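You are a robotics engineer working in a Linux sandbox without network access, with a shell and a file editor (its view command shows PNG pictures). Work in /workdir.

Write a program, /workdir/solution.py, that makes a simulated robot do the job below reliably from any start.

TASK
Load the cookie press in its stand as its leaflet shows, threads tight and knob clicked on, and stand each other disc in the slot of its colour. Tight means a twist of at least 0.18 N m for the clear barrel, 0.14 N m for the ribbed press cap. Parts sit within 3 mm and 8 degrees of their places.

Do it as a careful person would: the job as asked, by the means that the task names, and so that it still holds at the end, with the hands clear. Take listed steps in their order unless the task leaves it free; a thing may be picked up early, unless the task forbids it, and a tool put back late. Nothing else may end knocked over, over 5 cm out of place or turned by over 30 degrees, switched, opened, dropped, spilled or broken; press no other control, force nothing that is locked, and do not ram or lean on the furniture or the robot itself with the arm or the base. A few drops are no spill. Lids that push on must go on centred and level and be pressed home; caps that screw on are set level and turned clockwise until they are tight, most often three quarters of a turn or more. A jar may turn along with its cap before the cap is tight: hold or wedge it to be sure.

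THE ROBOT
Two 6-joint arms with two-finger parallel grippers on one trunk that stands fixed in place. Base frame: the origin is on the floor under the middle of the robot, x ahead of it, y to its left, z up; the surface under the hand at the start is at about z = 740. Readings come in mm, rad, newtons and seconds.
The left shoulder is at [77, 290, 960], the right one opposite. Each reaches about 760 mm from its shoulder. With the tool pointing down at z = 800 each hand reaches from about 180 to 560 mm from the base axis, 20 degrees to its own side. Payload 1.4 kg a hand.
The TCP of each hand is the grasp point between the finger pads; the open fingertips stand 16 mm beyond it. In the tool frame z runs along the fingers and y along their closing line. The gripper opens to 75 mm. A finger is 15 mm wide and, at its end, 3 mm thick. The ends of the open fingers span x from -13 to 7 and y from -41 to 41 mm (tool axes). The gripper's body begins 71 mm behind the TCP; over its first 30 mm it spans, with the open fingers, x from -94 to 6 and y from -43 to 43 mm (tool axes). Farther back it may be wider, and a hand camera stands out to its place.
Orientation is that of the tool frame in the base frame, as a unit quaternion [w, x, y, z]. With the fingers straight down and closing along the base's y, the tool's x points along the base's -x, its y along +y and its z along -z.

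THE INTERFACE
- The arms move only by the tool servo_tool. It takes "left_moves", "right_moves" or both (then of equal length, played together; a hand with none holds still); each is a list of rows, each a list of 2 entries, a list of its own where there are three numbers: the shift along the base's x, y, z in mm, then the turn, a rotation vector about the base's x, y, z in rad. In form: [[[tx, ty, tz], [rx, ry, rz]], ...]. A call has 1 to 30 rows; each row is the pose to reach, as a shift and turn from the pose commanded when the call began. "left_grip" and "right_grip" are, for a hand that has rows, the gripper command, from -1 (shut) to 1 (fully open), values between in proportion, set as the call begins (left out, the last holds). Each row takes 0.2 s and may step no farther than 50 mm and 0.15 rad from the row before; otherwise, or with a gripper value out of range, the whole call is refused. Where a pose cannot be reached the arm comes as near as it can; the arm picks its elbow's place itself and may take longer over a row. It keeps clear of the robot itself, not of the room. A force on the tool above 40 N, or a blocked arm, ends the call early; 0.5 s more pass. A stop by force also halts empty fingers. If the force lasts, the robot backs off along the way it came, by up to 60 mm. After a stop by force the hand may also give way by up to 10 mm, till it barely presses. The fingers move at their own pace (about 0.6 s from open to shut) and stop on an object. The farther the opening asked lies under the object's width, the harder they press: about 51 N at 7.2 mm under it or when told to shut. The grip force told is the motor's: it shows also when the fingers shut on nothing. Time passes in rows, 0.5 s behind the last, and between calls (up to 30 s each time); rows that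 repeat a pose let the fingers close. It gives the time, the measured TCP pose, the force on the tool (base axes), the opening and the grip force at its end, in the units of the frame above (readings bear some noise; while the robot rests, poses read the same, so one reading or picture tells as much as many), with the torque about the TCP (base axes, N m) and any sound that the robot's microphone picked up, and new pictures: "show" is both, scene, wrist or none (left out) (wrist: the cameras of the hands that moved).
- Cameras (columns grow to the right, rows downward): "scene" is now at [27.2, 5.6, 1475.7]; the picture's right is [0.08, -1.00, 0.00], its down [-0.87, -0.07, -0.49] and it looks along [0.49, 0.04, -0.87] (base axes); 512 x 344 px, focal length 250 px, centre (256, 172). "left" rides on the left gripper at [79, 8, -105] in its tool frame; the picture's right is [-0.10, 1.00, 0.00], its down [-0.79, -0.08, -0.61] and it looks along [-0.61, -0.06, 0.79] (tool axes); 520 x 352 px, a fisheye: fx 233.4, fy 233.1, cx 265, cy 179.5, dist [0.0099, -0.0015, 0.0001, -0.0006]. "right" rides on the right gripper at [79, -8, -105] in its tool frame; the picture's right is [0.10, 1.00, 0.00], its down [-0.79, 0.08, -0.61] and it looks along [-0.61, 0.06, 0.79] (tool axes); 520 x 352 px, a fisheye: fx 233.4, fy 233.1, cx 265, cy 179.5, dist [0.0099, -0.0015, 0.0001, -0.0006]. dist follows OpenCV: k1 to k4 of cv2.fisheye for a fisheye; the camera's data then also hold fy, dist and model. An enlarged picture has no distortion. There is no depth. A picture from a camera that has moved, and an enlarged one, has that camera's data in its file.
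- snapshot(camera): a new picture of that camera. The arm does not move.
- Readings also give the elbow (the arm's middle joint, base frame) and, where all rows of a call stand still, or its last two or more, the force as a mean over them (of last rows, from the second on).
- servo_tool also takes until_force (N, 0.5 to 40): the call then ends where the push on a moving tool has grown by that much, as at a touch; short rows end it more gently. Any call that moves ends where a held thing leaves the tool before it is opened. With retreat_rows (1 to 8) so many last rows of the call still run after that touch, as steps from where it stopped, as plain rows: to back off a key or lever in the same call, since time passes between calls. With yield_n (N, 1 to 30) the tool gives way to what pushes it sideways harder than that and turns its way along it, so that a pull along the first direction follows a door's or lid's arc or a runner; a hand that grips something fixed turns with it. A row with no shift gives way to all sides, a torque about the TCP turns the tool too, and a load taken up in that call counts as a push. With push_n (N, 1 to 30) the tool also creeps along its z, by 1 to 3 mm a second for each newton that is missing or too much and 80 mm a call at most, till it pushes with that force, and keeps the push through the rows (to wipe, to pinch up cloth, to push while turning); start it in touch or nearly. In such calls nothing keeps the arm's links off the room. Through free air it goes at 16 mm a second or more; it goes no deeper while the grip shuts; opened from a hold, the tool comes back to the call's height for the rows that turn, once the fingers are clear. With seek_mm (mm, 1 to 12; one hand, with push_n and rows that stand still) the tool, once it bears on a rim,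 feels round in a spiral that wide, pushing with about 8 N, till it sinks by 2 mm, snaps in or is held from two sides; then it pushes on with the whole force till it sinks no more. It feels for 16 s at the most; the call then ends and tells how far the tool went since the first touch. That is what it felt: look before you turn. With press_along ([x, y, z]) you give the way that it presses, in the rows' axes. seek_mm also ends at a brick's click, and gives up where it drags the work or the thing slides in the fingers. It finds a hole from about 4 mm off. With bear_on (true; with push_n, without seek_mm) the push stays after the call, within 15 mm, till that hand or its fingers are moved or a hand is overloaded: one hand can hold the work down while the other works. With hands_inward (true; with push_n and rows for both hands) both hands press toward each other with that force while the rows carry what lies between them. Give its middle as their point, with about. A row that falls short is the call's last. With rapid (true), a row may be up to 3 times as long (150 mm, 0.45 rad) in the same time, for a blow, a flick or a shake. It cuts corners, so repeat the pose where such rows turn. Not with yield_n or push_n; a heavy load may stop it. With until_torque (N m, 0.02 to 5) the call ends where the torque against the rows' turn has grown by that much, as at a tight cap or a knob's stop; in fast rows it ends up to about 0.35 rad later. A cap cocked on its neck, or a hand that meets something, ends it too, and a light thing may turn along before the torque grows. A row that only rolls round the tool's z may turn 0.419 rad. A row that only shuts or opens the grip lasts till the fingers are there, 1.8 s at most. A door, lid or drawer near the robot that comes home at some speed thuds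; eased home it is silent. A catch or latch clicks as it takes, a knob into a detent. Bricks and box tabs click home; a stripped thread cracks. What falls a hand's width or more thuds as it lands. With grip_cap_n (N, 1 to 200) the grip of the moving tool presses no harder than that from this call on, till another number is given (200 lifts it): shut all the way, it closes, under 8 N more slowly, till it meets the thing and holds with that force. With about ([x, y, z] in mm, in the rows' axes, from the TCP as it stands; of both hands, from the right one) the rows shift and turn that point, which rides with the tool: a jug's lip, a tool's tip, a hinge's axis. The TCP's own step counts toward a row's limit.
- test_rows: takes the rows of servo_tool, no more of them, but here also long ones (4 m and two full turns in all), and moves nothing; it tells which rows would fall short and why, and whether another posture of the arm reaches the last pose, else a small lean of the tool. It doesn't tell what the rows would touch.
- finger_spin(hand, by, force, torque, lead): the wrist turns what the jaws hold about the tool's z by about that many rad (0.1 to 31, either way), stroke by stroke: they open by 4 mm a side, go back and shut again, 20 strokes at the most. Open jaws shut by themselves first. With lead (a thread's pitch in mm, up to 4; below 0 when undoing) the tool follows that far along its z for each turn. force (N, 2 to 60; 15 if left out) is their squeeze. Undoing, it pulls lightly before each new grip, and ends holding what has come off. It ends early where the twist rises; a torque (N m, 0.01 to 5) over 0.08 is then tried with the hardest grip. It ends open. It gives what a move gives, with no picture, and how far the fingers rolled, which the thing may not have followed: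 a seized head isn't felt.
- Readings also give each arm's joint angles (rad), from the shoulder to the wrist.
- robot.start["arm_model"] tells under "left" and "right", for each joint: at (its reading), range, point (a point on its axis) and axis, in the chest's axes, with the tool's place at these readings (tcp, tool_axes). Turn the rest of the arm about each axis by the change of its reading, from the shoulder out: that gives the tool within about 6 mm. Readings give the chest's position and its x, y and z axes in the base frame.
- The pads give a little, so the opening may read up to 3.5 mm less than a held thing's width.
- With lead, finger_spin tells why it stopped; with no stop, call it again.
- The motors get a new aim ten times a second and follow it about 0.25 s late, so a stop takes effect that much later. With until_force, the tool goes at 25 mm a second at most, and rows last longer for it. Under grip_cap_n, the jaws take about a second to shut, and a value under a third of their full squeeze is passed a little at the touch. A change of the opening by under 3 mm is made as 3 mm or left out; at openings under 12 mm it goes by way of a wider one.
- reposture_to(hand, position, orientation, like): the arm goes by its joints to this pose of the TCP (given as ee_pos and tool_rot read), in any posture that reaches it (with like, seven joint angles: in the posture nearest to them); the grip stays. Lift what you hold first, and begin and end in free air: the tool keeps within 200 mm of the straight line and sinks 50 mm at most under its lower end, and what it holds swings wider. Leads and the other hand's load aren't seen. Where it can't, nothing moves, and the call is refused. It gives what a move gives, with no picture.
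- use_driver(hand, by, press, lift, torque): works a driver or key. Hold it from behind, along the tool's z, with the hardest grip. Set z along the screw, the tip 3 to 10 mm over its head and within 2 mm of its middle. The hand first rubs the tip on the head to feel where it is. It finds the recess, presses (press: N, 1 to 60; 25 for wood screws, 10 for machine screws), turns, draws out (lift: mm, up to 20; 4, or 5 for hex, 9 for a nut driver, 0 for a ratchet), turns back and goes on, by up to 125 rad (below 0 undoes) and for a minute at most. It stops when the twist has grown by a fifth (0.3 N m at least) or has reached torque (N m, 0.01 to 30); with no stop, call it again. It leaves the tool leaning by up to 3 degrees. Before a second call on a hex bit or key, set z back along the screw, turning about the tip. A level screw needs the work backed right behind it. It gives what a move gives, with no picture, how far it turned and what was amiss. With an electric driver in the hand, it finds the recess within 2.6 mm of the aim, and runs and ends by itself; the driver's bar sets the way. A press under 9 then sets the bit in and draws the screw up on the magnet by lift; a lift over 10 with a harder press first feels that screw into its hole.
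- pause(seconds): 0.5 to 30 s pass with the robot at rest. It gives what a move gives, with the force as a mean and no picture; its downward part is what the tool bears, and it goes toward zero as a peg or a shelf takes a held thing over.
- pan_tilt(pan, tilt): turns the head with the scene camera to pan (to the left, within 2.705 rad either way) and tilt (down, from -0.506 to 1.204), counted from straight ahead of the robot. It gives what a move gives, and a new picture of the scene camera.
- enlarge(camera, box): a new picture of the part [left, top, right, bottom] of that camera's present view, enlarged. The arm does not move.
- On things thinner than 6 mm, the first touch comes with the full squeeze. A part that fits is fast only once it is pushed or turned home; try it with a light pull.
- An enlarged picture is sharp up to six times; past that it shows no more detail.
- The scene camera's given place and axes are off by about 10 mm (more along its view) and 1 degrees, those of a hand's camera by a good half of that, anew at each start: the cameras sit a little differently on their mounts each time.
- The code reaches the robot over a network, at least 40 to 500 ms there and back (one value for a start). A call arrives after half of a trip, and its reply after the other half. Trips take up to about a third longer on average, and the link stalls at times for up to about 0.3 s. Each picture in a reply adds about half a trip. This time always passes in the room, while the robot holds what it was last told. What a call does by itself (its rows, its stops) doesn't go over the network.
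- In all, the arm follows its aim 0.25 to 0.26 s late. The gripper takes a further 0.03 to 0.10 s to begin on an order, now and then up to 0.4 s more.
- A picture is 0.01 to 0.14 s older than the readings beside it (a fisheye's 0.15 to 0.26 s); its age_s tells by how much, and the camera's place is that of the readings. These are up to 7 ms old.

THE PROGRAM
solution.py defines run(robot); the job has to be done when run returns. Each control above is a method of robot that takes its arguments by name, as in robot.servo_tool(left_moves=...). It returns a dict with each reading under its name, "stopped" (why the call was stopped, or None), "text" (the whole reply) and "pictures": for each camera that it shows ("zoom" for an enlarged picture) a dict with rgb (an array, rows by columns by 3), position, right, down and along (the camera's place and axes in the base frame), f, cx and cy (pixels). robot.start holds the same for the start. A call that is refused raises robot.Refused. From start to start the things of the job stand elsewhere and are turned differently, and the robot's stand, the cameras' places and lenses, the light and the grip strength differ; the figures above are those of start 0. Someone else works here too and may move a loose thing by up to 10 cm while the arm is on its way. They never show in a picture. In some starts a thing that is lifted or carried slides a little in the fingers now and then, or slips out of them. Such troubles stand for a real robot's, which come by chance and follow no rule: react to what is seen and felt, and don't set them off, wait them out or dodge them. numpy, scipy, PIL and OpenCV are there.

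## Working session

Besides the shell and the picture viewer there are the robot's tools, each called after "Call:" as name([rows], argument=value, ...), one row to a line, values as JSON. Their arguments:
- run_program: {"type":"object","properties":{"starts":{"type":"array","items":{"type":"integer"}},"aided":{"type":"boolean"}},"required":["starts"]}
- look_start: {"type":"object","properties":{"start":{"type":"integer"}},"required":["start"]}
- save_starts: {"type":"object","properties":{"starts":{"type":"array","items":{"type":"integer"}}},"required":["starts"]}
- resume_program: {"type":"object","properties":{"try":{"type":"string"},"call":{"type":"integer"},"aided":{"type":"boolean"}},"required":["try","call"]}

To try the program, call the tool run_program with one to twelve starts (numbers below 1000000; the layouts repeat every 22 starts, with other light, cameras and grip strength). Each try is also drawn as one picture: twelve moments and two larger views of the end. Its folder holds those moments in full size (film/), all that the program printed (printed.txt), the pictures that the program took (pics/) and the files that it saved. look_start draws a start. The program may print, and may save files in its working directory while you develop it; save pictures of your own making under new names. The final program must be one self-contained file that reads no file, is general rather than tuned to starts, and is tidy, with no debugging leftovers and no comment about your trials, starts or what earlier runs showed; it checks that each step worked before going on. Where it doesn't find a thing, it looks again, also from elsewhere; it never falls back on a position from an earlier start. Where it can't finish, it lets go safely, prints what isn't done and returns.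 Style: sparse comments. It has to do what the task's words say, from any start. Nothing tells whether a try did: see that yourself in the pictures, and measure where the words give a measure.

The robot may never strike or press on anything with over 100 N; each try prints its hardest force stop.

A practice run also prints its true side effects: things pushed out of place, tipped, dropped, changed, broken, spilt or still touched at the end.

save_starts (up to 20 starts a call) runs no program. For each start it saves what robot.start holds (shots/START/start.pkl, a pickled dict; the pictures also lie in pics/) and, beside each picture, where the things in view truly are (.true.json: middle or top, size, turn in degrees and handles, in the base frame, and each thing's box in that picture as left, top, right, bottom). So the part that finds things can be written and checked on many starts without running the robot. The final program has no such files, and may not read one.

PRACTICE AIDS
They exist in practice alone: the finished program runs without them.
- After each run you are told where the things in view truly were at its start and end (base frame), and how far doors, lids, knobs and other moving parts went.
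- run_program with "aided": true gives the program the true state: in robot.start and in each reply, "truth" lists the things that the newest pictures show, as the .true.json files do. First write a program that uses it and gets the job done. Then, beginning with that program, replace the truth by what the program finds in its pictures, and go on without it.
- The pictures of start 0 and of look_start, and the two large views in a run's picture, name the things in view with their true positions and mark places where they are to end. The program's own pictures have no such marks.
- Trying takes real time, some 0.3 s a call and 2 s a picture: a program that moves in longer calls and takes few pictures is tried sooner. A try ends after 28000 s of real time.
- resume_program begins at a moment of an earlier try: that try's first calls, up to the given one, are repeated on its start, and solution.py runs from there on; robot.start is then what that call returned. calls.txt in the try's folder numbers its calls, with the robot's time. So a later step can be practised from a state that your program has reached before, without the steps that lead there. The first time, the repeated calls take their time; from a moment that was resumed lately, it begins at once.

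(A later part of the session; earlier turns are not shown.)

```bash
cd /workdir; cat src/world.py src/plan.py
```

```text
from arm import *
from functools import lru_cache


def shell(r, z0, z1, gap=7.0):
    """Points over the side and top of an upright cylinder."""
    rings = [(r, z) for z in np.linspace(z0, z1, int((z1 - z0) / gap) + 2)] + [(a, z1) for a in np.arange(0, r - 3, gap)]
    return np.vstack([spokes(int(6.3 * a / gap) + 1) * a + z * UP for a, z in rings])


def lattice(low, high, gap):
    axes = [np.linspace(a, b, int(np.ceil((b - a) / gap)) + 1) for a, b in zip(low, high)]
    return np.stack(np.meshgrid(*axes), -1).reshape(-1, 3)


def level(T):
    return pose([*T[:2, 3], TABLE], rz(np.arctan2(T[1, 0], T[0, 0])))


FACE = np.array([(x, z) for z in np.arange(15.35, -8, -0.5)
                 for x in np.arange(4.75, np.interp(z, [-34, 1, 15.6], [-49, -21.3, -6]), -0.5)])


class Grip:
    """A way to hold a part: the tool's pose in the part's frame, and the width between the pads."""

    def __init__(self, G, width, tilt, kind):
        self.G, self.width, self.tilt, self.kind = G, width, tilt, kind


def from_above(width, low, high, tilt, yaw=0):
    """The pads hold an upright part between two heights, their lowest corner at low."""
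    R = hand(0, tilt)
    P = FACE[:, :1] * R[:, 0] + FACE[:, 1:] * R[:, 2]
    z = low + 0.25 - P[:, 2].min()
    touching = P[P[:, 2] + z <= min(high, low + 9)]
    return Grip(pose(R=rz(np.radians(yaw))) @ pose([-touching[:, 0].mean(), 0, z], R), width, tilt, 'above')


def from_side(width, z, tilt):
    R = hand(0, tilt)
    return Grip(pose(z * UP - R @ [-1, 0, 8], R), width, tilt, 'side')


def by_rim(tilt):
    R = hand(0, tilt)
    return Grip(pose(1.5 * UP - R @ [-0.5, 0, 11], R), 48.0, tilt, 'rim')


def by_faces(depth):
    return Grip(pose([24 - depth + 15.6, 0, 1.5], np.array([[0, 0, -1], [-1, 0, 0], [0, 1, 0]])), 3.0, 0, 'faces')


class Part:
    def __init__(self, name, shape, radius, height, grips, force, cover=None, turns=24, flips=False):
        self.name, self.shape, self.radius, self.height = name, shape, radius, height
        self.grips, self.force = grips, force
        self.points = np.vstack([shell(*c) for c in cover or [(radius, 0, height)]])
        self.body = np.vstack([spokes(12) * radius * 1.02 + z * UP for z in (0, height)])
        self.planes = solid(self.body)
        self.cover = [drum(r + 1, a, b) for r, a, b in cover or [(radius, 0, height)]]
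        self.likes = [pose(R=rz(2 * np.pi * k / turns)) for k in range(turns)]
        if flips:
            self.likes += [S @ pose(height * UP, rx(np.pi)) for S in self.likes]
        self.T, self.home = None, False

    def centre(self, T=None):
        return apply(self.T if T is None else T, self.height / 2 * UP)


TILTS = (0, 8, 16, 24, 32, 40, 48, -12)
SPARES = {'star disc': WARM, 'heart disc': BLUE, 'fish disc': COOL, 'shell disc': WARM}


def make_parts():
    def above(width, low, high, yaw=0):
        return [from_above(width, low, high, t, yaw) for t in TILTS]

    def aside(width, z):
        return [from_side(width, z, t) for t in (-62, -54, -46, 46, 54, 62)]

    parts = [
        Part('nozzle ring', ring_shape(), 32, 21, above(56.5, 10.5, 21, 30), 25, turns=6),
        Part('tree disc', disc_shape(GREEN), 24, 3, above(48, 0.3, 3), 12),
        Part('clear barrel', barrel_shape(), 24, 95, above(48, 74, 95) + aside(48, 66), 25, flips=True),
        Part('dough log', dough_shape(), 19.5, 50, above(39, 38, 47), 5, flips=True),
        Part('piston', piston_shape(), 20, 78, above(12, 53, 67), 25, [(20, 0, 7), (6, 7, 78)]),
        Part('press cap', cap_shape(), 28.5, 16.65, above(57, 3, 14.5), 25),
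        Part('palm knob', knob_shape(), 19, 28, above(38, 12.5, 23.4), 40)]
    spare = [by_faces(13)] + [by_rim(t) for t in (-90, -75, -60, -45, 45, 60, 75)]
    parts += [Part(name, disc_shape(colour), 24, 3, spare, 15, flips=True) for name, colour in SPARES.items()]
    return {p.name: p for p in parts}


def box(x, y, z):
    return np.array([(a, b, c) for a in x for b in y for c in z], float)


class Hull:
    """Convex pieces, for quick distances to points."""

    def __init__(self, pieces):
        planes = [solid(p) for p in pieces]
        self.planes, self.first = np.vstack(planes), np.cumsum([0] + [len(p) for p in planes[:-1]])
        self.corners = np.vstack(pieces)

    def distance(self, P):
        return np.maximum.reduceat(P @ self.planes[:, :3].T + self.planes[:, 3], self.first, axis=1).min(initial=99)


@lru_cache(None)
def hand_hull(width):
    sections = [(15.6, -6, 3), (1, -21.5, 5), (-11, -31, 7), (-34, -49, 15.5), (-71, -90, 30)]
    pieces = [np.vstack([box((back, 5), (k * width / 2, k * (width / 2 + thick)), (z,)) for z, back, thick in pair])
              for k in (-1, 1) for pair in (sections[:2], sections[1:4], sections[3:])]
    camera = apply(pose((79, 0, -105), ry(-0.66)), box((-17, 17), (-25, 25), (-29, 3)))
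    return Hull(pieces + [box((-100, 12), (-52, 52), (-135, -65)), box((-85, -3), (-42, 42), (-205, -135)),
                          camera, box((0, 85), (-18, 18), (-140, -104))])


class World:
    """Where everything is, as far as it is known."""

    def __init__(self, belief):
        self.belief, self.parts = belief, make_parts()
        self.fixtures = {'robot': np.vstack([lattice((160, -430, 760), (160, 430, 895), 15),
                                             lattice((0, -430, 895), (160, 430, 895), 20)])}
        self.stand_points = np.vstack([lattice((-140, -48, DECK), (140, 48, DECK), 8),
                                       spokes(36) * 36 + SOCKET + 8 * UP])
        self.holder = self.table = None
        self.slots = {}

    def obstacles(self, *leave):
        clouds = list(self.fixtures.values()) + [apply(self.belief.stand(), self.stand_points)]
        if self.holder is not None:
            clouds.append(apply(self.holder, lattice((-72, -32, 18), (72, 32, 18), 8)))
        return np.vstack(clouds + [apply(p.T, p.points) for p in self.parts.values()
                                   if p.T is not None and p not in leave])


def clearance(side, q, T, width, points, load=None):
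    """Room between the obstacles and an arm whose tool is at T. load is a held part with its pose in the tool."""
    hull = hand_hull(int(width))
    near = points[np.abs(points - apply(T, (-20, 0, -60))).max(1) < 260]
    P = apply(inv(T), near)
    heights = apply(T, hull.corners)[:, 2] - TABLE
    room = [hull.distance(P[np.abs(P - (0, 0, -95)).max(1) < 150]), heights[hull.corners[:, 2] < -20].min()]
    if heights.min() < -0.6:
        return heights.min()
    joints = fk(side, q)[1]
    for centre in (joints[3], joints[4], 0.7 * joints[3] + 0.3 * joints[2]):
        room.append(np.linalg.norm(near - centre, axis=1).min(initial=199) - 48)
    if load is not None:
        part, H = load
        P = apply(inv(H), P)
        P = P[np.abs(P).max(1) < 140]
        room += [(P @ part.planes[:, :3].T + part.planes[:, 3]).max(1).min(initial=99),
                 apply(T @ H, part.body)[:, 2].min() - TABLE]
    return min(room)


def strain(q, spare):
    """How awkward a posture is; infinite if it can't be taken."""
    margin = np.minimum(q - LOW, HIGH - q).min()
    if spare < 5 or margin < 0.04:
        return np.inf
    return (max(55 - spare, 0) / 25)**2 + (max(0.2 - margin, 0) / 0.12)**2 + 0.25 * q[5]**2 + 0.8 * q[4]**2


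def opening_for(grip):
    return min(75.0, grip.width + 19)


def pose_cost(arm, T, width, points, rise, limit=np.inf):
    """The cost of having the tool at T and of coming down to it from rise above."""
    if T[2, 2] > -0.35:
        return np.inf
    stops = [(S, *arm.joints(S, rough=True)) for S in (T, pose(rise * UP) @ T)]
    cost = max(strain(q, spare) for _, q, spare in stops) + 3 * T[2, 1]**2
    if cost >= limit:
        return np.inf
    room = min(clearance(arm.side, q, S, width, points) for S, q, _ in stops)
    return np.inf if room < 2.5 else cost + (max(13 - room, 0) / 5)**2


def best_pose(arm, poses, width, points, rise):
    best = np.inf, None
    for T in poses:
        cost = pose_cost(arm, T, width, points, rise, best[0])
        if cost < best[0]:
            best = cost, T
    return best


def raised(arm, T, z):
    """Joint readings for the tool at height z or higher over T, drawn toward the shoulder where it must be."""
    inward = (SH[arm.side] - T[:3, 3]) * [1, 1, 0]
    for back in (0, 30, 60, 100, 150, 200):
        q, spare = arm.joints(pose(max(z - T[2, 3], 0) * UP + back * inward / np.linalg.norm(inward)) @ T, rough=True)
        q = np.clip(q, LOW + 0.04, HIGH - 0.04)
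        if spare > 12:
            break
    return q


def route(arm, goal, width, points, load=None):
    """Joint stops that bring the arm to the goal clear of everything, or None."""
    def room(q):
        return clearance(arm.side, q, arm.tool_at(q, rough=True), width, points, load)

    def free(stops):
        fine = [q for a, b in zip([arm.q] + stops, stops) for q in np.linspace(a, b, int(np.abs(b - a).max() / 0.04) + 2)[1:]]
        spots = np.array([arm.tool_at(q, rough=True)[:3, 3] for q in fine])
        needs = np.minimum(22, np.minimum(*(r - 1 + 0.2 * np.linalg.norm(spots - T[:3, 3], axis=1) for r, T in ends)))
        return all(room(fine[i]) >= needs[i] for i in np.argsort(np.arange(len(fine)) % 4, kind='stable'))

    ends = [(room(q), arm.tool_at(q, rough=True)) for q in (arm.q, goal)]
    options = [[]]
    for z in (830, 860, 895, 935, 980, 1030):
        a, b = (raised(arm, T, z) for _, T in ends)
        middle = raised(arm, arm.tool_at((arm.q + goal) / 2, rough=True), z)
        options += [[middle], [a], [b], [a, b], [a, middle, b]]
    rng = np.random.default_rng(0)
    for _ in range(60):
        a, b = (raised(arm, T, T[2, 3] + rng.uniform(0, 90)) for _, T in ends)
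        options.append([a, np.clip((a + b) / 2 + [0, -0.5, 0, 0, 0, 0] + rng.normal(0, 0.25, 6), LOW + 0.1, HIGH - 0.1), b])
    return next((via + [goal] for via in options if free(via + [goal])), None)
from survey import *

# for each part of the press: the height of its seat above the deck, and how far above that it first meets a rim
STACK = {'nozzle ring': (0.0, 8.0), 'tree disc': (6.5, 14.5), 'clear barrel': (9.5, 11.5), 'dough log': (9.5, 95.0),
         'piston': (59.5, 45.0), 'press cap': (91.0, 46.5), 'palm knob': (126.5, 11.0)}
# parts that are let go above their seat, as the fingers can't follow them in
SHORT = {'tree disc': 14.6, 'dough log': 58.5}
TWIST = {'clear barrel': 0.18, 'press cap': 0.14}


def seat_of(world, part):
    """A part's place in the stand's frame, and how far above it the part first meets a rim."""
    if part.name in HUES:
        return standing(SLOTS[world.slots[part.name]], 29), 17.0
    height, entry = STACK[part.name]
    return pose(SOCKET + height * UP), entry


def rise_over(part, T, tool):
    """How far to lift the tool so that its fingertips are well above the part at T."""
    return apply(T, part.body)[:, 2].max() + 26 - apply(tool, (0, 0, 15.6))[2]


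class Option:
    def __init__(self, cost, arm, grip, like):
        self.cost, self.arm, self.grip, self.like = cost, arm, grip, like


def options_at(arms, part, T, points, grips, rise=None):
    """For each arm and grip, the best way to have the part in hand at T."""
    table = {}
    for arm in arms:
        for grip in grips:
            best = Option(np.inf, arm, grip, None)
            for like in part.likes:
                tool = T @ like @ grip.G
                cost = pose_cost(arm, tool, opening_for(grip), points, rise or rise_over(part, T, tool), best.cost)
                if cost < best.cost:
                    best = Option(cost, arm, grip, like)
            if best.like is not None:
                best.cost += (min(abs(grip.tilt), 90 - abs(grip.tilt)) / 40)**2 + 0.7 * (grip.kind == 'rim')
                table[arm, grip] = best
    return table


def stroke_range(arm, part, grip, T, points):
    """The turns in degrees, either way from the part's pose T, that the hand can make with it."""
    ends = []
    for way in (1, -1):
        angle = 0
        while abs(angle) < 100 and pose_cost(arm, swivelled(T, T[:3, 3], [angle + 10 * way])[0] @ grip.G,
                                             opening_for(grip), points, 0) < 4.5:
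            angle += 10 * way
        ends.append(angle)
    return ends


def seat_options(world, arms, part):
    seat, entry = seat_of(world, part)
    short = SHORT.get(part.name, 0)
    T, points = pose((short + 11) * UP) @ world.belief.stand() @ seat, world.obstacles(part)
    table = options_at(arms, part, T, points, [g for g in part.grips if g.kind != 'side'], entry - short + 8)
    if part.name in TWIST:
        for o in table.values():
            o.cost += (70 / max(np.ptp(stroke_range(o.arm, part, o.grip, T @ o.like, points)), 10))**2
    return table


def free_spots(world, arms, part):
    """A few open places on the table: one for both arms, and one nearer to each."""
    points = world.obstacles(part)
    grid = np.array([p for p in lattice((260, -420, TABLE), (600, 420, TABLE), 20)
                     if cv2.pointPolygonTest(world.table, tuple(p[:2]), True) > 55])
    room = cKDTree(points[:, :2]).query(grid[:, :2])[0] - part.radius
    crowding = (np.maximum(55 - room, 0) / 18)**2 + 1e3 * (room < 14)
    far = [((np.linalg.norm((grid - SH[a.side])[:, :2], axis=1) - 400) / 90)**2 for a in arms]
    spots = []
    for cost in (np.maximum(*far), np.maximum(*far), *far):
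        cost = cost + crowding + sum(1e3 * (np.linalg.norm(grid - s, axis=1) < 70) for s in spots)
        if cost.min() < 1e3:
            spots.append(grid[cost.argmin()])
    return spots


def plan_moves(world, arms, part):
    """The next grasp, and where it takes the part: to its seat (None) or to a stop on the table."""
    def link(a, b):
        return min(((a[k].cost + b[k].cost, a[k], b[k]) for k in a if k in b), key=lambda m: m[0], default=(np.inf,) * 3)

    points = world.obstacles(part)
    here, there = options_at(arms, part, part.T, points, part.grips), seat_options(world, arms, part)
    best = *link(here, there), None
    if best[0] > 5 and part.name not in HUES:
        for spot in free_spots(world, arms, part):
            stop = options_at(arms, part, pose(spot), points, part.grips)
            first = link(here, stop)
            cost = first[0] + link(stop, there)[0] + 3.5
            if cost < best[0]:
                best = cost, *first[1:], pose(spot)
    if not np.isfinite(best[0]):
        raise Trouble(f'no way to take the {part.name} to its place')
    return best
```

```bash
cd /workdir; cat src/job.py dev/devjob.py dev/rec.py dev/truth.py dev/mont.py dev/pl0.py
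```

```text
from plan import *


def lifted(T, h):
    return pose(h * UP) @ T


class Job:
    def __init__(self, robot):
        self.robot, self.belief = robot, Belief()
        self.world = World(self.belief)
        self.survey = Survey(robot, self.world)
        self.arms = [Arm(robot, side, self.belief) for side in ('left', 'right')]

    def note(self, *words, **things):
        pass

    # moving about

    def travel(self, arm, goal, opening=None):
        """Takes the arm to a pose, or to joint readings, around whatever stands in the way."""
        parking = goal.ndim == 1
        for other in self.arms:
            if other is not arm and not parking:
                self.park(other)
        arm.aim()
        points = self.world.obstacles(*(arm.load or ())[:1])
        stops = route(arm, goal if parking else arm.joints(goal)[0], max(arm.width, opening or 0), points, arm.load)
        if stops is None:
            raise Trouble('no free way for the arm')
        arm.parked = False
        self.must(arm.swing(stops, grip=opening))

    def must(self, reply):
        if reply['stopped']:
            raise Trouble(reply['stopped'])

    def park(self, arm):
        if not arm.parked:
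            self.travel(arm, np.array([arm.sign * 1.2, -0.25, 0.3, -0.12, 0, 0]))
            arm.parked = True

    def look_around(self):
        for arm in self.arms:
            self.park(arm)
        self.survey.shoot()
        self.survey.read()

    def start(self):
        for arm in self.arms:
            arm.find_fingers()
            self.must(arm.swing([np.array([arm.sign * 1.2, -0.25, 0.3, -0.12, 0, 0])]))
            arm.parked = True
        self.look_around()
        for arm in self.arms:
            for turn in (-40, 40):
                self.travel(arm, self.viewpoint(arm, apply(self.belief.stand(), DECK * UP), turn))
                self.see_stand(arm, arm.wide(), radius=45)
        self.survey.read()

    def viewpoint(self, arm, target, turn):
        d = target - SH[arm.side]
        yaw = np.degrees(np.arctan2(d[1], d[0])) + turn
        poses = [pose(target - R @ (arm.mount[:3, 3] + reach * ry(0.2) @ arm.mount[:3, 2]), R)
                 for reach in (290, 340, 400, 470) for tilt in (0, 15, 30) for R in (hand(yaw, tilt), hand(yaw - turn / 2, tilt))]
        points = self.world.obstacles()
        costs = [pose_cost(arm, lifted(T, -35), 75, points, 35) + 0.15 * i for i, T in enumerate(poses)]
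        if not np.isfinite(min(costs)):
            raise Trouble('no place to look from')
        return poses[int(np.argmin(costs))]

    # looking with the hand

    def blocks(self, arm, *leave):
        held = placed(arm.tool() @ arm.load[1], [arm.load[0].planes]) if arm.load and arm.load[0] not in leave else []
        near = [s for p in self.world.parts.values() if p.T is not None and p not in leave
                and np.linalg.norm(p.centre() - arm.tool()[:3, 3]) < 260 for s in placed(p.T, p.cover)]
        return arm.blocks() + held + near

    def see_stand(self, arm, view, radius=None):
        self.belief.loosen_stand(0.3, 0.15)
        prior, update = self.belief.sight(arm.camera, self.belief.stand, np.zeros((6, 6)))
        fix = search(self.survey.stand_shape, view, self.belief.stand(), prior, self.blocks(arm), radius)
        self.note('stand', fix=fix, shape=self.survey.stand_shape, view=view, blocks=self.blocks(arm), was=self.belief.stand())
        if fix.support < 0.45 or fix.count < 20:
            raise Trouble('the stand is not where it was')
        update(fix)
        view.T = arm.camera()
        for part in self.world.parts.values():
            if part.home:
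                part.T = self.belief.stand() @ seat_of(self.world, part)[0]

    def see_part(self, arm, part, unsure=7.0):
        """Finds a resting part from close by."""
        view = arm.close_up(np.vstack([apply(part.T, part.body) + 2.5 * unsure * u for u in spokes(4)]))
        lean = {'dough log': 5.0}.get(part.name, 0.3)
        guess = part.T
        prior, update = self.belief.sight(arm.camera, lambda x: guess, spread(unsure, 0.3 + lean / 4, lean, unsure))
        turns = (-8, 8) if unsure > 3 and (len(part.likes) == 6 or abs(guess[2, 2]) < 0.5) else ()
        fix = search(part.shape, view, guess, prior, self.blocks(arm, part), others=swivelled(guess, part.centre(), turns))
        self.note(part.name, fix=fix, shape=part.shape, view=view, blocks=self.blocks(arm, part), was=guess)
        if fix.support < 0.35:
            raise Trouble(f'the {part.name} is not where it was')
        part.T = update(fix)

    def see_spare(self, arm, part, unsure=7.0):
        """Finds a disc in the holder, by the holder and all the discs in it."""
        guess = self.world.holder
        inmates = {p: inv(guess) @ p.T for p in self.world.parts.values()
                   if p.name in HUES and p.T is not None and not p.home}
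        shape = Group([(self.survey.holder_shape, pose())] + [(p.shape, T) for p, T in inmates.items()])
        view = arm.close_up(apply(guess, box((-85, 85), (-42, 42), (0, 50))))
        prior, update = self.belief.sight(arm.camera, lambda x: guess, spread(unsure, 0.3, 0.2, unsure / 2))
        fix = search(shape, view, guess, prior, self.blocks(arm, *inmates))
        self.note('holder', fix=fix, shape=shape, view=view, blocks=self.blocks(arm, *inmates), was=guess)
        if fix.support < 0.35:
            raise Trouble('the holder is not where it was')
        self.world.holder = update(fix)
        for p, T in inmates.items():
            p.T = self.world.holder @ T

    def see_load(self, arm, view):
        """Finds how the part sits in the fingers."""
        part, H = arm.load
        tool = arm.tool()
        both = np.kron(np.eye(2), tool[:3, :3])
        tight, loose = (both @ np.diag(np.array([a, 0.4, a, *np.radians([0.5, b, 0.5])])**2) @ both.T
                        for a, b in ((0.7, 0.8), (4, 6)))
        blocks = arm.blocks()
        fix = refine(part.shape, [view], tool @ H, tight, blocks, (2, 1.2, 0.8, 0.5, 0.5))
        free = search(part.shape, view, tool @ H, loose, blocks)
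        if free.count > 1.15 * fix.count + 3:
            fix = free
        self.note('held ' + part.name, fix=fix, shape=part.shape, view=view, blocks=blocks, was=tool @ H)
        if fix.support > 0.35:
            arm.load = part, inv(tool) @ fix.T

    # taking and leaving

    def pick(self, part, option):
        arm, grip = option.arm, option.grip

        def tool():
            return part.T @ option.like @ grip.G

        rise = rise_over(part, part.T, tool())
        self.travel(arm, lifted(tool(), rise), opening_for(grip))
        (self.see_spare if part.name in HUES else self.see_part)(arm, part)
        self.must(arm.go(lifted(tool(), rise - 22)))
        arm.settle(lifted(tool(), rise - 22), 2.5, 2)
        self.must(arm.go(tool(), step=8))
        if part.name == 'tree disc':
            self.see_part(arm, part, 1.0)
            arm.settle(tool(), 0.6, 4)
        else:
            arm.settle(tool(), 1.5, 2)
        self.note('at grasp', between(tool(), arm.tool()))
        arm.grip(0, grip_cap_n=part.force)
        self.note('gripped', arm.width, arm.reply[arm.side + '_grasp_force'], between(tool(), arm.tool()))
        if not -4.5 < arm.width - grip.width < 3:
            raise Trouble(f'the fingers missed the {part.name}')
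        H = inv(arm.tool()) @ part.T
        wanted = inv(option.like @ grip.G)
        centre = grip.G[:3, 3] * [0, 0, 1] if grip.kind != 'faces' else grip.G[:3, 3]
        d = between(wanted @ option.like @ pose(centre), H @ option.like @ pose(centre)) * [1, 0, 1, 0, 1, 0]
        arm.load = part, nudge(wanted @ option.like @ pose(centre), d) @ pose(-centre)
        part.T = None
        self.must(arm.go(lifted(arm.tool(), 8), lifted(arm.tool(), rise + 4), step=14))

    def let_go(self, arm, grip, rise):
        part, H = arm.load
        part.T, arm.load = arm.tool() @ H, None
        self.must(arm.send([fk(arm.side, arm.q)[0]] * 2, grip=opening_for(grip), grip_cap_n=200))
        self.must(arm.go(lifted(arm.tool(), max(rise, rise_over(part, part.T, arm.tool())))))

    def set_down(self, option, T):
        arm, part = option.arm, option.arm.load[0]

        def tool(h):
            return lifted(T @ option.like @ inv(arm.load[1]), h)

        self.travel(arm, tool(25))
        self.see_load(arm, arm.close_up(apply(arm.tool() @ arm.load[1], part.body)))
        self.must(arm.go(tool(5)))
        self.must(arm.go(tool(-1), step=3))
        self.note('set down', between(tool(0), arm.tool()))
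        self.let_go(arm, option.grip, 20)
        part.T = pose([*part.T[:2, 3], TABLE])

    def seat(self, option):
        arm, part = option.arm, option.arm.load[0]
        seat, entry = seat_of(self.world, part)
        short = SHORT.get(part.name, 0)

        def tool(h):
            return lifted(self.belief.stand() @ seat @ option.like @ inv(arm.load[1]), h)

        def look():
            around = apply(self.belief.stand(), np.vstack([spokes(8) * 42 + seat[:3, 3] * [1, 1, 0] + 30 * UP]))
            view = arm.close_up(np.vstack([around, apply(arm.tool() @ arm.load[1], part.body)]))
            if option.grip.kind != 'faces':
                self.see_load(arm, view)
            self.see_stand(arm, view)

        def gap():
            return arm.tool()[2, 3] - tool(short)[2, 3]

        self.travel(arm, tool(entry + 19))
        look()
        self.must(arm.go(tool(entry + 4)))
        look()
        arm.settle(tool(entry + 2.5), 0.5, 4)
        self.note('aligned', between(tool(entry + 2.5), arm.tool()))
        self.must(arm.go(tool(max(entry - 5, short)), step=2.5))
        self.note('entering', between(tool(entry), arm.tool()))
        if entry - 5 > short:
            if gap() > entry - short - 2:
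                reply = arm.send([arm.aim()] * 3, push_n=8, seek_mm=4, press_along=arm.to_read(-UP).tolist())
                self.note('seek', between(tool(entry), arm.tool()), reply['text'].split('\n')[-3:])
            self.must(arm.go(tool(short), step=7))
        self.note('down', between(tool(short), arm.tool()), arm.reply[arm.side + '_force'])
        if part.name not in SHORT:
            reply = arm.go(tool(0), press=20 if part.name == 'palm knob' else 4, hold=2)
            self.note('pressed', between(tool(short), arm.tool()), arm.reply[arm.side + '_force'], reply.get('sound'))
        if part.name in TWIST:
            self.screw(option, part)
        self.let_go(arm, option.grip, 20)
        part.home, part.T = True, self.belief.stand() @ seat
        self.inspect(arm, part)

    def inspect(self, arm, part):
        view = arm.close_up(np.vstack([apply(part.T, part.body), apply(self.belief.stand(), spokes(8) * 42 + SOCKET)]))
        self.see_stand(arm, view)
        blocks = arm.blocks()
        fix = search(part.shape, view, part.T, spread(1.5, 4, 4, 3), blocks)
        self.note('seated ' + part.name, fix=fix, shape=part.shape, view=view, blocks=blocks, was=part.T)

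    def screw(self, option, part):
        arm, grip = option.arm, option.grip
        T = self.belief.stand() @ seat_of(self.world, part)[0] @ option.like
        first, last = stroke_range(arm, part, grip, lifted(T, 11), self.world.obstacles(part))
        self.note('strokes', first, last)

        def turn(a, b, h):
            return [lifted(swivelled(T, T[:3, 3], [x])[0] @ inv(H), h) for x in np.linspace(a, b, int(abs(b - a) / 5) + 2)[1:]]

        H, angle = arm.load[1], 0
        for _ in range(10):
            h = arm.tool()[2, 3] - (T @ inv(H))[2, 3]
            reply = arm.go(*turn(angle, last, h), turn=0.1, press=4, until_torque=0.3)
            d = between(T, arm.tool() @ H)
            self.note('stroke', d, reply['stopped'], reply[arm.side + '_wrist_torque'], reply[arm.side + '_force'], reply.get('sound'))
            if reply['stopped']:
                return
            arm.send([fk(arm.side, arm.q)[0]] * 2, grip=opening_for(grip), grip_cap_n=200)
            H = inv(grip.G)
            self.must(arm.go(*turn(last, first, d[2]), turn=0.14))
            arm.grip(0, grip_cap_n=part.force)
            arm.load, angle = (part, H), first

    def fit(self, part):
        for _ in range(3):
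            cost, take, leave, stop = plan_moves(self.world, self.arms, part)
            self.note('plan', part.name, take.arm.side, take.grip.kind, take.grip.tilt, take.cost, leave.cost,
                      None if stop is None else stop[:3, 3])
            self.pick(part, take)
            if stop is None:
                return self.seat(leave)
            self.set_down(leave, stop)
import sys;sys.path[:0]=['/workdir/src','/workdir/dev']
from job import *
from rec import Rec
from bundle import crop
import pickle,glob,os,time,traceback
from PIL import Image
def fmt(w):
    if isinstance(w,np.ndarray) and w.shape==(6,): return '[%.1f %.1f %.1f|%.1f %.1f %.1f]'%(*w[:3],*np.degrees(w[3:]))
    if isinstance(w,np.ndarray): return str(w.round(1).tolist())
    if isinstance(w,(float,np.floating)): return '%.2f'%w
    return str(w)[:170]
SKIP={'robot','belief','world','survey','arms','parts','shape','grips','points','body','planes','cover','likes','stand_shape','holder_shape','sheets','load','reply','lens','log','k','force','stand_points'}
class Dev(Job):
    def __init__(s,robot):
        super().__init__(robot);s.log=open('notes.txt','w');s.k=0;os.makedirs('fits',exist_ok=True)
    def note(s,*w,fix=None,shape=None,view=None,blocks=(),was=None):
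        t=f'{s.robot.n:3d} {s.robot.time:5.0f} '+' '.join(map(fmt,w))
        if fix is not None:
            t+=f' sup {fix.support:.2f}/{fix.count} '+fmt(between(was,fix.T));s.k+=1
            Image.fromarray(crop(view,shape,fix.T,blocks)).save(f'fits/{s.robot.n:03d}_{s.k}_{w[0].replace(" ","_")}.jpg',quality=88)
            with open('fits.pkl','ab') as f: pickle.dump((s.robot.n,w[0],{k:v for k,v in view.__dict__.items() if k!='blurred'},fix.T,was,blocks),f)
        print(t,file=s.log,flush=True)
    def objects(s): return [s,s.belief,s.world,s.survey,*s.arms,*s.world.parts.values()]
    def save(s,label):
        st=[{k:v for k,v in o.__dict__.items() if k not in SKIP} for o in s.objects()]
        loads=[a.load and (a.load[0].name,a.load[1]) for a in s.arms]
        pickle.dump((st,loads,s.robot.n,[View.__new__(View).__dict__]),open(f'state_{s.robot.n:03d}_{s.robot.time:.1f}.pkl','wb'));s.note('== save',label)
    def restore(s):
        st=os.getcwd().split('start')[-1];t=s.robot.start['time_s']
        fs=[f for f in glob.glob(f'/workdir/runs/*_start{st}/state_*.pkl') if abs(float(f[:-4].split('_')[-1])-t)<.06]
        f=sorted(fs)[-1];data,loads,n,_=pickle.load(open(f,'rb'))
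        for o,d in zip(s.objects(),data): o.__dict__.update(d)
        for a,l in zip(s.arms,loads): a.load=l and (s.world.parts[l[0]],l[1])
        s.robot.n=n;s.note('restored',f)
import pickle,os
class Rec:
    """Wraps the robot and stores every call and reply."""
    def __init__(s,robot):
        s._r=robot;s.start=robot.start;s.Refused=robot.Refused;s.n=0;s.time=robot.start['time_s'];s.tag=None
        s._f=open('log.pkl','wb');pickle.dump(('start',{},robot.start,None),s._f)
    def __getattr__(s,name):
        f=getattr(s._r,name)
        def call(**kw):
            s.n+=1;r=f(**kw);s.time=r.get('time_s',s.time)
            pickle.dump((name,kw,r,s.tag),s._f);s._f.flush();s.tag=None
            return r
        return call
def load(d):
    out=[]
    with open(d+'/log.pkl','rb') as f:
        while True:
            try: out.append(pickle.load(f))
            except EOFError: return out
import json,numpy as np,os,glob
from rec import load
from kin import *
def truth(s):
    s%=22;f=f'/workdir/dev/truth_{s}.json'
    if os.path.exists(f): return json.load(open(f))
    seen={}
    for d in glob.glob(f'/workdir/runs/0[01][089]_start{s}'):
        for n,kw,r,t in load(d):
            for x in r.get('truth') or []: seen.setdefault(x['name'],x)
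    for c in ['scene','left','right']:
        for x in json.load(open(f'/workdir/shots/{s}/pics/000_{c}.true.json'))['things']: seen[x['name']]=x
    json.dump(seen,open(f,'w'));return seen
def tpose(t,h):
    R=rz(np.radians(t['yaw']))@rx(np.radians(t['tilt']));return pose(np.array(t['centre'])-R[:,2]*h/2,R)
TN={'dough log':'chilled dough log','piston':'press piston','press cap':'ribbed press cap','palm knob':'black palm knob','stand':'slate press stand','holder':'white disc holder'}
import sys,glob
from PIL import Image, ImageDraw
def mont(fs,out,cols=3,scale=1):
    ims=[Image.open(f).convert('RGB') for f in fs]
    w=int(max(i.width for i in ims)*scale);h=int(max(i.height for i in ims)*scale)
    rows=(len(ims)+cols-1)//cols
    M=Image.new('RGB',(w*min(cols,len(ims)),h*rows))
    for k,(i,f) in enumerate(zip(ims,fs)):
        i=i.resize((int(i.width*scale),int(i.height*scale)),Image.LANCZOS)
        ImageDraw.Draw(i).text((2,2),f.split('/')[-1][:-4],fill=(0,255,255))
        M.paste(i,((k%cols)*w,(k//cols)*h))
    M.save(out)
if __name__=='__main__':
    cols=int(sys.argv[1]);sc=float(sys.argv[2]);mont(sys.argv[3:],'/tmp/a.png',cols,sc)
import sys;sys.path[:0]=['/workdir/src','/workdir/dev']
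from plan import *
from rec import load
from truth import *
import time
np.set_printoptions(precision=0,suppress=True,linewidth=200,sign=' ')
for d in sys.argv[1:]:
    s=int(d.split('start')[-1]);L=load(d);tr=truth(s);t0=time.time()
    W=World(Belief());S=Survey(None,W)
    S.pictures=[[r['pictures']['scene'] for n,kw,r,t in L if n=='pan_tilt'][0]]+[r['pictures']['zoom'] for n,kw,r,t in L if n=='enlarge' and kw['camera']=='scene'][:2]
    S.read()
    class R: start=L[0][2]
    arms=[Arm(R,k,W.belief) for k in('left','right')];print(s,end=': ')
    for p in W.parts.values():
        for _ in range(3):
            if p.T is None: break
            try: c,a,b,stop=plan_moves(W,arms,p)
            except Trouble: print(p.name,'NO',end=' | ');break
            print(p.name.split()[0 if 'disc' in p.name else -1],f'{a.arm.side[0]}{a.grip.tilt} {a.cost:.1f}+{b.cost:.1f}','' if stop is None else stop[:2,3],end=' | ' if stop is None else '> ')
            if stop is None: break
            p.T=stop
        p.T=W.belief.stand()@seat_of(W,p)[0];p.home=True
    print(f'{time.time()-t0:.1f}s')
```

```bash
cd /workdir; cat src/survey.py
```

```text
from world import *
from scipy.optimize import linear_sum_assignment

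# ranges of: warmth (0 grey, 1 as the table), pinkness, and brightness against the table
TONES = {
    'table': ((0.72, 1.45), (-0.16, 0.2), (-0.7, 0.35)),
    'slate': ((-0.7, 0.25), (-0.25, 0.3), (-2.5, -0.05)),
    'black': ((-0.7, 0.6), (-0.3, 0.4), (-3.5, -0.25)),
    'white': ((-0.5, 0.35), (-0.2, 0.2), (0.22, 1.2)),
    'paper': ((-0.5, 0.25), (-0.14, 0.18), (0.05, 1.2)),
    'milky': ((-0.5, 0.5), (-0.2, 0.2), (-0.15, 0.4)),
    'dough': ((0.45, 1.45), (-0.7, -0.27), (-0.3, 0.9)),
    'red': ((0.7, 4), (0.85, 5), (-2.5, 0.1)),
    'green': ((-2, 0.5), (-5, -0.9), (-1, 0.9)),
    'pink': ((-0.6, 0.7), (0.4, 1.8), (-0.5, 0.7)),
    'blue': ((-6, -0.9), (-1.2, 0.8), (-1, 0.8)),
    'yellow': ((1.2, 4), (-2.2, -0.45), (-0.5, 0.9)),
    'orange': ((1.45, 4), (-0.3, 0.85), (-0.6, 0.6)),
}


def chroma(rgb):
    l = np.log(rgb + 8.0)
    return np.stack([l[..., 0] - l[..., 1], l[..., 2] - l[..., 1], l[..., 1]], -1)


def inside(view, uv):
    return (uv > 1).all(-1) & (uv < [view.w - 2, view.h - 2]).all(-1)


class Palette:
    """Tells colours apart against those of the table and of white things, as one camera shows them."""

    def __init__(self, view):
        uv = view.px(lattice((250, -350, TABLE), (900, 350, TABLE), 6))
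        seen = chroma(sample(smooth(view, 0.8), uv[inside(view, uv)]))
        self.table = np.median(seen[seen[:, 0] - seen[:, 1] > 0.4], 0)
        pale = seen[(seen[:, 2] > self.table[2] + 0.2) & (seen[:, 1] > self.table[1] + 0.15)]
        self.grey = np.median(pale, 0) if len(pale) > 20 else self.table + [-0.22, 0.27, 0.43]

    def tones(self, rgb):
        c = chroma(rgb) - [*self.grey[:2], self.table[2]]
        a, b = (self.table - self.grey)[:2] / np.sum((self.table - self.grey)[:2]**2)
        return c @ np.array([[a, -b, 0], [b, a, 0], [0, 0, 1]])

    def share(self, tones, name):
        low, high = np.array(TONES[name]).T
        return np.clip(np.minimum(tones - low, high - tones) / (0.2, 0.1, 0.16) + 0.5, 0, 1).prod(-1).astype(np.float32)


def cylinder(r, z0, z1):
    return np.vstack([spokes(20) * r + z * UP for z in (z0, z1)])


def paint(view, T, pieces, corner=(0, 0), size=None):
    """The pixels that convex pieces at T cover."""
    mask = np.zeros(size or (view.h, view.w), np.uint8)
    for piece in pieces:
        uv = ((view.px(apply(T, piece)) - corner) * 8).clip(-3e4, 3e4).astype(np.int32)
        cv2.fillConvexPoly(mask, cv2.convexHull(uv), 255, cv2.LINE_AA, 3)
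    return mask.astype(np.float32) / 255


def grown(mask, pixels):
    return cv2.dilate(mask, cv2.getStructuringElement(cv2.MORPH_ELLIPSE, (2 * int(pixels) + 1,) * 2))


class Sheet:
    """One picture of the table, and what has been explained in it."""

    def __init__(self, view, palette):
        self.view, self.palette = view, palette
        self.tones = palette.tones(smooth(view, 0.6))
        self.wood = palette.share(self.tones, 'table')
        self.taken = np.zeros_like(self.wood)

    def scale(self, p):
        return self.view.f / np.linalg.norm(p - self.view.T[:3, 3])

    def claim(self, T, pieces, margin=2):
        self.taken = np.maximum(self.taken, grown(paint(self.view, T, pieces), margin * self.scale(T[:3, 3])))

    def spot(self, tone, pieces, rests, allowed, around=None):
        """Places where pieces in one of their resting poses cover a patch of the tone, with a score for each."""
        view, found = self.view, []
        share = self.palette.share(self.tones, tone) * (1 - self.taken)
        ground = (self.wood if around is None else 1 - share) * (1 - self.taken) + 0.6 * self.taken - share
        points = np.vstack(pieces)
        middle = (points.min(0) + points.max(0)) / 2
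        size = np.ptp(points, axis=0).max()
        gap = np.ones((1 + 2 * int(size * self.scale([450, 0, TABLE]) / 45),) * 2)
        patches = cv2.morphologyEx((share > 0.5).astype(np.uint8), cv2.MORPH_CLOSE, gap)
        _, _, stats, centres = cv2.connectedComponentsWithStats(patches)
        for box, uv in zip(stats[1:], centres[1:]):
            k = self.scale(view.hit(uv, TABLE))
            if box[4] < 0.02 * (size * k)**2 or not allowed(view.hit(uv, TABLE), max(box[2:4]) / k / 2):
                continue
            for rest in rests:
                anchor = apply(rest, middle)
                T, reach = pose(view.hit(uv, anchor[2]) - anchor) @ rest, max(box[2:4]) // 2 + 3
                for _ in range(3):
                    at = view.px(apply(T, middle))
                    half = int(min(np.abs(view.px(apply(T, points)) - at).max() + 9 * k + 2, 400))
                    corner = at.round() - half
                    body = paint(view, T, pieces, corner, (2 * half + 1,) * 2)
                    band = grown(body, max(6 * k, 2)) - grown(body, 1)
                    crop = [cv2.getRectSubPix(cv2.copyMakeBorder(m, 1, 1, 1, 1, cv2.BORDER_CONSTANT, value=0),
                                              (2 * (half + reach) + 1,) * 2, tuple(at.round() + 1)) for m in (share, ground)]
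                    score = sum(w * cv2.matchTemplate(c, m / (m.sum() + 1e-6), cv2.TM_CCORR)
                                for w, c, m in zip((0.65, 0.35), crop, (body, band)))
                    _, best, _, step = cv2.minMaxLoc(score)
                    T = pose(view.hit(at + step - reach, anchor[2]) - anchor) @ rest
                    if best < 0.25 or np.abs(np.array(step) - reach).max() < 3:
                        break
                    reach = reach // 3 + 2
                if allowed(apply(T, middle), 0):
                    found.append((best, T, self))
        return found


def turned(rest, step, span=360):
    return [pose(TABLE * UP, rz(np.radians(a))) @ rest for a in range(0, span, step)]


def lying(r, lean=0.0):
    return pose(r * UP, ry(np.pi / 2 + lean))


LEAFLET = np.array([[0, -210, 0], [0, 210, 0], [152, 210, 260], [152, -210, 260]], float)
HOLDER = box((-72, 72), (-32, 32), (0, 18))
STAND = box((-140, 140), (-48, 48), (0, DECK))
POCKETS = 36.0 * np.arange(4) - 54
RING_WALL = [np.vstack([hexagon(flats, z)[[i - 1, i]] for flats in (56.5, 42) for z in (0, 21)]) for i in range(6)]

# for each part: its tone, the pieces that show it, and the ways it can rest on the table
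LOOKS = {
    'press cap': ('red', [cylinder(28.5, 0, 16)], turned(pose(), 360)),
    'nozzle ring': ('red', RING_WALL, turned(pose(), 15, 60)),
    'tree disc': ('green', [cylinder(24, 0, 3)], turned(pose(18 * UP), 360)),
    'palm knob': ('black', [cylinder(19, 14, 25), cylinder(11.6, 0, 14)], turned(pose(), 360)),
    'dough log': ('dough', [cylinder(19, 0, 50)], turned(pose(), 360)),
    'clear barrel': ('milky', [cylinder(24, 0, 95)], turned(lying(24), 12, 180) + turned(pose(), 360)),
    'piston': ('white', [cylinder(20, 0, 6.6)], turned(pose(), 360)),
}


def leaflet_shape():
    s = Shape()
    a, b, c, d = LEAFLET
    s.fixed = [line(a, b, [-1, 0, -1], COOL, 40), line(c, d, [1, 0, 1], BRIGHT, 10, 0.2)]
    for foot, top, k in ((a, d, -1), (b, c, 1)):
        knee = 0.7 * foot + 0.3 * top
        s.fixed += [line(foot, knee, [0, k, 0], COOL, 12), line(knee, top, [0, k, 0], BRIGHT, 8, 0.3)]
    return s


def holder_shape():
    s = Shape()
    box_sides(s, rectangle(72, 32), 0, 18, BLUE, 14, weight=0.7)
    return s


def best_of(found, shape, prior, keep=4, reaches=(6, 4, 2.5, 2, 1.5)):
    """Fits the likeliest places to the edges in the picture; gives score, pose and sheet of the best."""
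    results = []
    for score, T, sheet in sorted(found, key=lambda f: -f[0])[:keep]:
        if score > 0.35:
            fix = refine(shape, [sheet.view], T, prior, reaches=reaches)
            results.append((score + 0.4 * fix.support, fix.T if fix.support > 0.3 else T, sheet))
    return max(results, key=lambda r: r[0], default=(0.0, None, None))


HUES = {'star disc': -25, 'heart disc': 70, 'fish disc': 180, 'shell disc': 12}


def hue_of(palette, view, points):
    """The strongest colour among these points, as warmth and pinkness."""
    uv = view.px(points)
    ok = inside(view, uv)
    if ok.sum() < 0.5 * len(uv):
        return np.zeros(2)
    tones = palette.tones(sample(smooth(view, 0.6), uv[ok]))[:, :2]
    strength = np.linalg.norm(tones, axis=1)
    return tones[strength >= np.percentile(strength, 65)].mean(0)


def pair_up(names, hues):
    """Which of the hues belongs to each of the named discs."""
    wanted = np.array([spokes(1, np.radians(HUES[n]))[0, :2] for n in names])
    hues = np.array(hues)
    rows, columns = linear_sum_assignment(-wanted @ (hues / np.maximum(np.linalg.norm(hues, axis=1, keepdims=True), 0.5)).T)
    return {names[r]: c for r, c in zip(rows, columns)}


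def standing(x, z):
    """A disc on its rim with its middle at x and height z, facing along x."""
    return pose([x - 1.5, 0, z], ry(np.pi / 2))


def pocket(k):
    return standing(POCKETS[k], 29)


def in_area(p, margin):
    return 150 - margin < p[0] < 850 + margin and -560 - margin < p[1] < 560 + margin


class Survey:
    """Reads the head camera's pictures into the world."""

    def __init__(self, robot, world):
        self.robot, self.world, self.belief = robot, world, world.belief
        self.stand_shape, self.holder_shape = stand_shape(), holder_shape()
        self.pictures = self.palette = self.rest = None

    def shoot(self):
        wide = self.robot.pan_tilt(pan=0.0, tilt=1.03)['pictures']['scene']
        view = View(wide)
        self.pictures = [wide]
        for sides in ((-60, 480), (-480, 60)):
            uv = view.px(box((180, 780), sides, (TABLE, TABLE + 30)))
            low, high = np.maximum(uv.min(0), 0), np.minimum(uv.max(0), [view.w, view.h])
            self.pictures.append(self.robot.enlarge(camera='scene', box=np.r_[low, high].round().tolist())['pictures']['zoom'])

    def camera(self, x=None):
        return nudge(View(self.pictures[0]).T, (self.belief.x if x is None else x)[Belief.HEAD])

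    def read(self):
        views = [View(p, self.camera()) for p in self.pictures]
        self.palette = self.palette or Palette(views[0])
        self.sheets = [Sheet(v, self.palette) for v in views]
        self.find_leaflet()
        self.find_table()
        self.find_stand()
        self.find_holder()
        for name in LOOKS:
            self.find_part(self.world.parts[name])
        self.find_clutter()

    def claim(self, T, pieces, margin=2):
        for sheet in self.sheets:
            sheet.claim(T, pieces, margin)

    def spots(self, tone, pieces, rests):
        return [f for sheet in self.sheets[1:] for f in sheet.spot(tone, pieces, rests, self.on_table)]

    def on_table(self, p, margin):
        return in_area(p, margin) and cv2.pointPolygonTest(self.world.table, tuple(p[:2]), True) > -margin - 5

    def find_leaflet(self):
        rests = [pose(TABLE * UP, rz(a)) for a in np.arange(-0.3, 0.31, 0.1)]
        found = self.sheets[0].spot('paper', [LEAFLET], rests, lambda p, m: 400 < p[0] < 1500 and abs(p[1]) < 700, 1)
        score, T, _ = best_of(found, leaflet_shape(), spread(25, 2, 1.5, 8), reaches=(60, 40, 25, 14, 9, 6))
        if score > 0.6:
            board = np.array([(-6 + 152 * a, y, 262 * a) for a in np.linspace(0, 1, 22) for y in np.linspace(-215, 215, 30)])
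            self.world.fixtures['leaflet'] = apply(T, board)
            self.claim(T, [LEAFLET], 5)

    def find_table(self):
        sheet = self.sheets[0]
        wood = (sheet.wood > 0.5) & (sheet.tones[..., 2] > -0.28)
        wood = cv2.morphologyEx(wood.astype(np.uint8), cv2.MORPH_OPEN, np.ones((3, 3)))
        _, labels = cv2.connectedComponents(wood)
        uv = sheet.view.px(lattice((280, -300, TABLE), (600, 300, TABLE), 20)).astype(int)
        top = np.bincount(labels[uv[:, 1], uv[:, 0]], minlength=2)[1:].argmax() + 1
        P = sheet.view.hit(np.argwhere(labels == top)[:, ::-1], TABLE)
        self.world.table = cv2.convexHull(P[(P[:, 0] < 1100) & (np.abs(P[:, 1]) < 900), :2].astype(np.float32))

    def find_stand(self):
        wide = self.sheets[0]
        found = sorted(wide.spot('slate', [STAND], turned(pose(), 10, 180), self.on_table), key=lambda f: -f[0])[:2]
        views = [s.view for s in self.sheets[1:]]
        placed_parts = [s for p in self.world.parts.values() if p.home for s in placed(p.T, [p.planes])]
        fixes = [refine(self.stand_shape, views, T @ pose(R=rz(a)), spread(8, 1, 0.2, 6), placed_parts, (9, 6, 4, 2.5, 2, 1.5))
                 for score, T, _ in found if score > 0.45 for a in (0, np.pi)]
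        best = max(fixes, key=lambda f: f.count, default=None)
        if best is None or best.support < 0.3:
            raise Trouble('the stand is not in sight')
        if self.belief.stand0 is None or np.linalg.norm(between(self.belief.stand(), best.T) * [1, 1, 0, 0, 0, 150]) > 9:
            self.belief.reset_stand(level(best.T))
            prior, update = self.belief.sight(self.camera, self.belief.stand, np.zeros((6, 6)))
            update(refine(self.stand_shape, views, best.T, prior, placed_parts, (2.5, 2, 1.5), self.belief.stand()))
            for sheet in self.sheets:
                sheet.view.T = self.camera()
        stand = self.belief.stand()
        self.claim(stand, [STAND, cylinder(38, 0, 30) + SOCKET * [1, 1, 0]], 3)
        if not self.world.slots:
            hues = [max((hue_of(self.palette, v, apply(stand, spokes(16) * 8 + [x, -36, DECK])) for v in views),
                        key=np.linalg.norm) for x in SLOTS]
            self.world.slots = pair_up(list(HUES), hues)

    def find_holder(self):
        score, T, sheet = best_of(self.spots('white', [HOLDER], turned(pose(), 10, 180)), self.holder_shape, spread(5, 1, 0.3, 6))
        spares = [p for p in self.world.parts.values() if p.name in HUES and not p.home]
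        for part in spares:
            part.T = None
        if score < 0.65:
            return
        self.world.holder = T = level(T)
        self.claim(T, [HOLDER, box((-57, 57), (-22, 22), (18, 53))])
        face = np.vstack([spokes(24) * r + 1.5 * UP for r in (15, 20, 23)])
        hues = [hue_of(self.palette, sheet.view, apply(T @ pocket(k), face[face[:, 0] < -4])) for k in range(4)]
        self.hues = hues
        for name, k in pair_up([p.name for p in spares], hues).items():
            if np.linalg.norm(hues[k]) > 0.4:
                self.world.parts[name].T = T @ pocket(k)

    def find_part(self, part):
        tone, pieces, rests = LOOKS[part.name]
        if not part.home:
            score, T, _ = best_of(self.spots(tone, pieces, rests), part.shape, spread(5, 1, 0.3, 6))
            part.T, part.score = (T if score > 0.6 else None), score
        if part.T is not None:
            self.claim(part.T, pieces + [cylinder(7, 0, part.height)], 3)

    def find_clutter(self):
        """Whatever else stands on the table, as high as its outline in the picture allows."""
        low = []
        disc = self.world.parts['tree disc']
        if disc.T is not None and abs(disc.T[2, 3] - TABLE - 18) < 3 and not disc.home:
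            self.rest = level(disc.T)
        if self.rest is not None:
            self.claim(self.rest, [cylinder(30, 0, 18)], 4)
            low.append(apply(self.rest, np.vstack([shell(30, 0, 3), shell(12, 3, 15)])))
        coaster = [cylinder(34, 0, 4)]
        for score, T, _ in self.spots('white', coaster, turned(pose(), 360)):
            if score > 0.65:
                self.claim(T, coaster, 4)
                low.append(apply(T, shell(34, 0, 4)))
        sheet = self.sheets[0]
        other = cv2.blur(((sheet.wood < 0.3) & (sheet.taken < 0.3)).astype(np.float32), (2, 2))
        ground = lattice((210, -600, TABLE), (900, 700, TABLE), 9)
        ground = ground[[cv2.pointPolygonTest(self.world.table, tuple(p[:2]), True) > 14 for p in ground]]
        columns = ground[:, None] + np.arange(1, 150, 9)[:, None] * UP
        filled = np.cumprod(sample(other, sheet.view.px(columns))[..., 0] > 0.6, axis=1).astype(bool)
        self.world.fixtures['clutter'] = np.vstack([columns[filled]] + low)
```

```bash
cd /workdir; cat runs/013_start15/notes.txt; ls runs/013_start15 runs/013_start15/fits; python3 dev/mont.py 4 0.6 runs/013_start15/fits/0[3-6]*; nproc; free -g
```

```text
 11    17 stand sup 0.97/253 [-17.7 -2.2 -2.4|-0.8 0.7 -2.0]
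 13    20 stand sup 0.98/263 [0.1 1.4 -0.1|0.0 -0.1 0.3]
 16    29 stand sup 0.98/280 [-11.2 26.2 4.4|5.4 0.3 -1.9]
 18    32 stand sup 0.99/286 [2.1 -0.8 0.2|0.4 -0.7 -0.1]
 18    32 == save nozzle ring
 18    32 plan nozzle ring left above 16 0.16 0.41 None
 21    44 nozzle ring sup 0.81/114 [-0.1 1.8 -1.4|0.2 -0.4 -0.5]
 27    50 at grasp [1.3 -0.2 1.5|0.0 -0.1 -0.0]
 28    52 gripped 56.00 22.50 [1.0 -1.1 1.4|-0.1 -0.1 -0.1]
 31    56 held nozzle ring sup 0.81/102 [0.5 -0.1 1.2|0.2 -0.3 0.1]
 31    56 stand sup 0.98/59 [0.5 0.8 -0.3|-0.0 0.0 0.0]
 33    57 held nozzle ring sup 0.85/107 [-0.0 0.0 0.1|0.1 0.0 0.1]
 33    57 stand sup 0.97/36 [0.1 -0.2 0.2|-0.0 -0.0 0.0]
 37    60 aligned [-1.5 0.9 0.2|0.3 0.3 0.0]
 38    62 entering [0.1 0.1 -6.1|0.1 0.2 -0.1]
 39    63 down [0.1 -0.1 0.5|0.1 0.1 0.1] [0.9, -0.3, 2.5]
 40    64 pressed [0.1 0.4 -0.4|-0.0 0.2 -0.1] [-0.3, 0.6, 6.0] None
 43    66 stand sup 0.78/31 [0.8 0.1 0.5|0.0 -0.1 -0.0]
 43    66 seated nozzle ring sup 0.75/105 [0.1 -0.2 0.3|-0.1 -0.4 -0.1]
 43    66 == save tree disc
 43    66 plan tree disc left above 0 0.48 0.10 None
 45    70 tree disc sup 0.55/53 [-3.6 5.1 -0.6|0.1 -0.1 0.1]
 48    73 tree disc sup 0.55/53 [0.6 -2.5 0.3|0.1 -0.2 -0.1]
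 52    76 at grasp [-4.2 1.3 -0.5|-0.1 0.8 0.2]
 53    79 gripped 46.60 12.50 [-4.7 1.1 -0.2|-0.1 1.0 0.1]
 56    82 held tree disc sup 0.58/44 [-1.3 0.6 0.5|0.1 -0.1 0.0]
 56    82 stand sup 1.00/43 [-0.4 0.1 -0.4|0.0 -0.0 -0.1]
 58    84 held tree disc sup 0.55/42 [0.0 -0.0 -0.0|0.1 -0.1 0.0]
 58    84 stand sup 1.00/43 [-0.3 0.1 -0.2|0.0 -0.0 0.1]
 62    88 aligned [0.6 0.1 0.1|-0.1 -0.1 0.2]
 63    89 entering [-0.2 -0.8 1.6|-0.1 0.0 -0.0]
 63    89 down [-0.2 -0.8 1.5|-0.1 0.0 -0.0] [4.6, -2.3, 2.6]
 66    91 stand sup 0.23/10 [-0.1 0.1 -0.0|0.0 0.0 0.0]
runs/013_start15:
calls.txt
film
film.png
fits
fits.pkl
log.pkl
notes.txt
pics
printed.txt
solution.py
state_018_32.3.pkl
state_043_66.4.pkl

runs/013_start15/fits:
011_1_stand.jpg
013_2_stand.jpg
016_3_stand.jpg
018_4_stand.jpg
021_5_nozzle_ring.jpg
031_6_held_nozzle_ring.jpg
031_7_stand.jpg
033_8_held_nozzle_ring.jpg
033_9_stand.jpg
043_10_stand.jpg
043_11_seated_nozzle_ring.jpg
045_12_tree_disc.jpg
048_13_tree_disc.jpg
056_14_held_tree_disc.jpg
056_15_stand.jpg
058_16_held_tree_disc.jpg
058_17_stand.jpg
066_18_stand.jpg
2
               total        used        free      shared  buff/cache   available
Mem:               3           0           3           0           0           3
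Swap:              0           0           0
```

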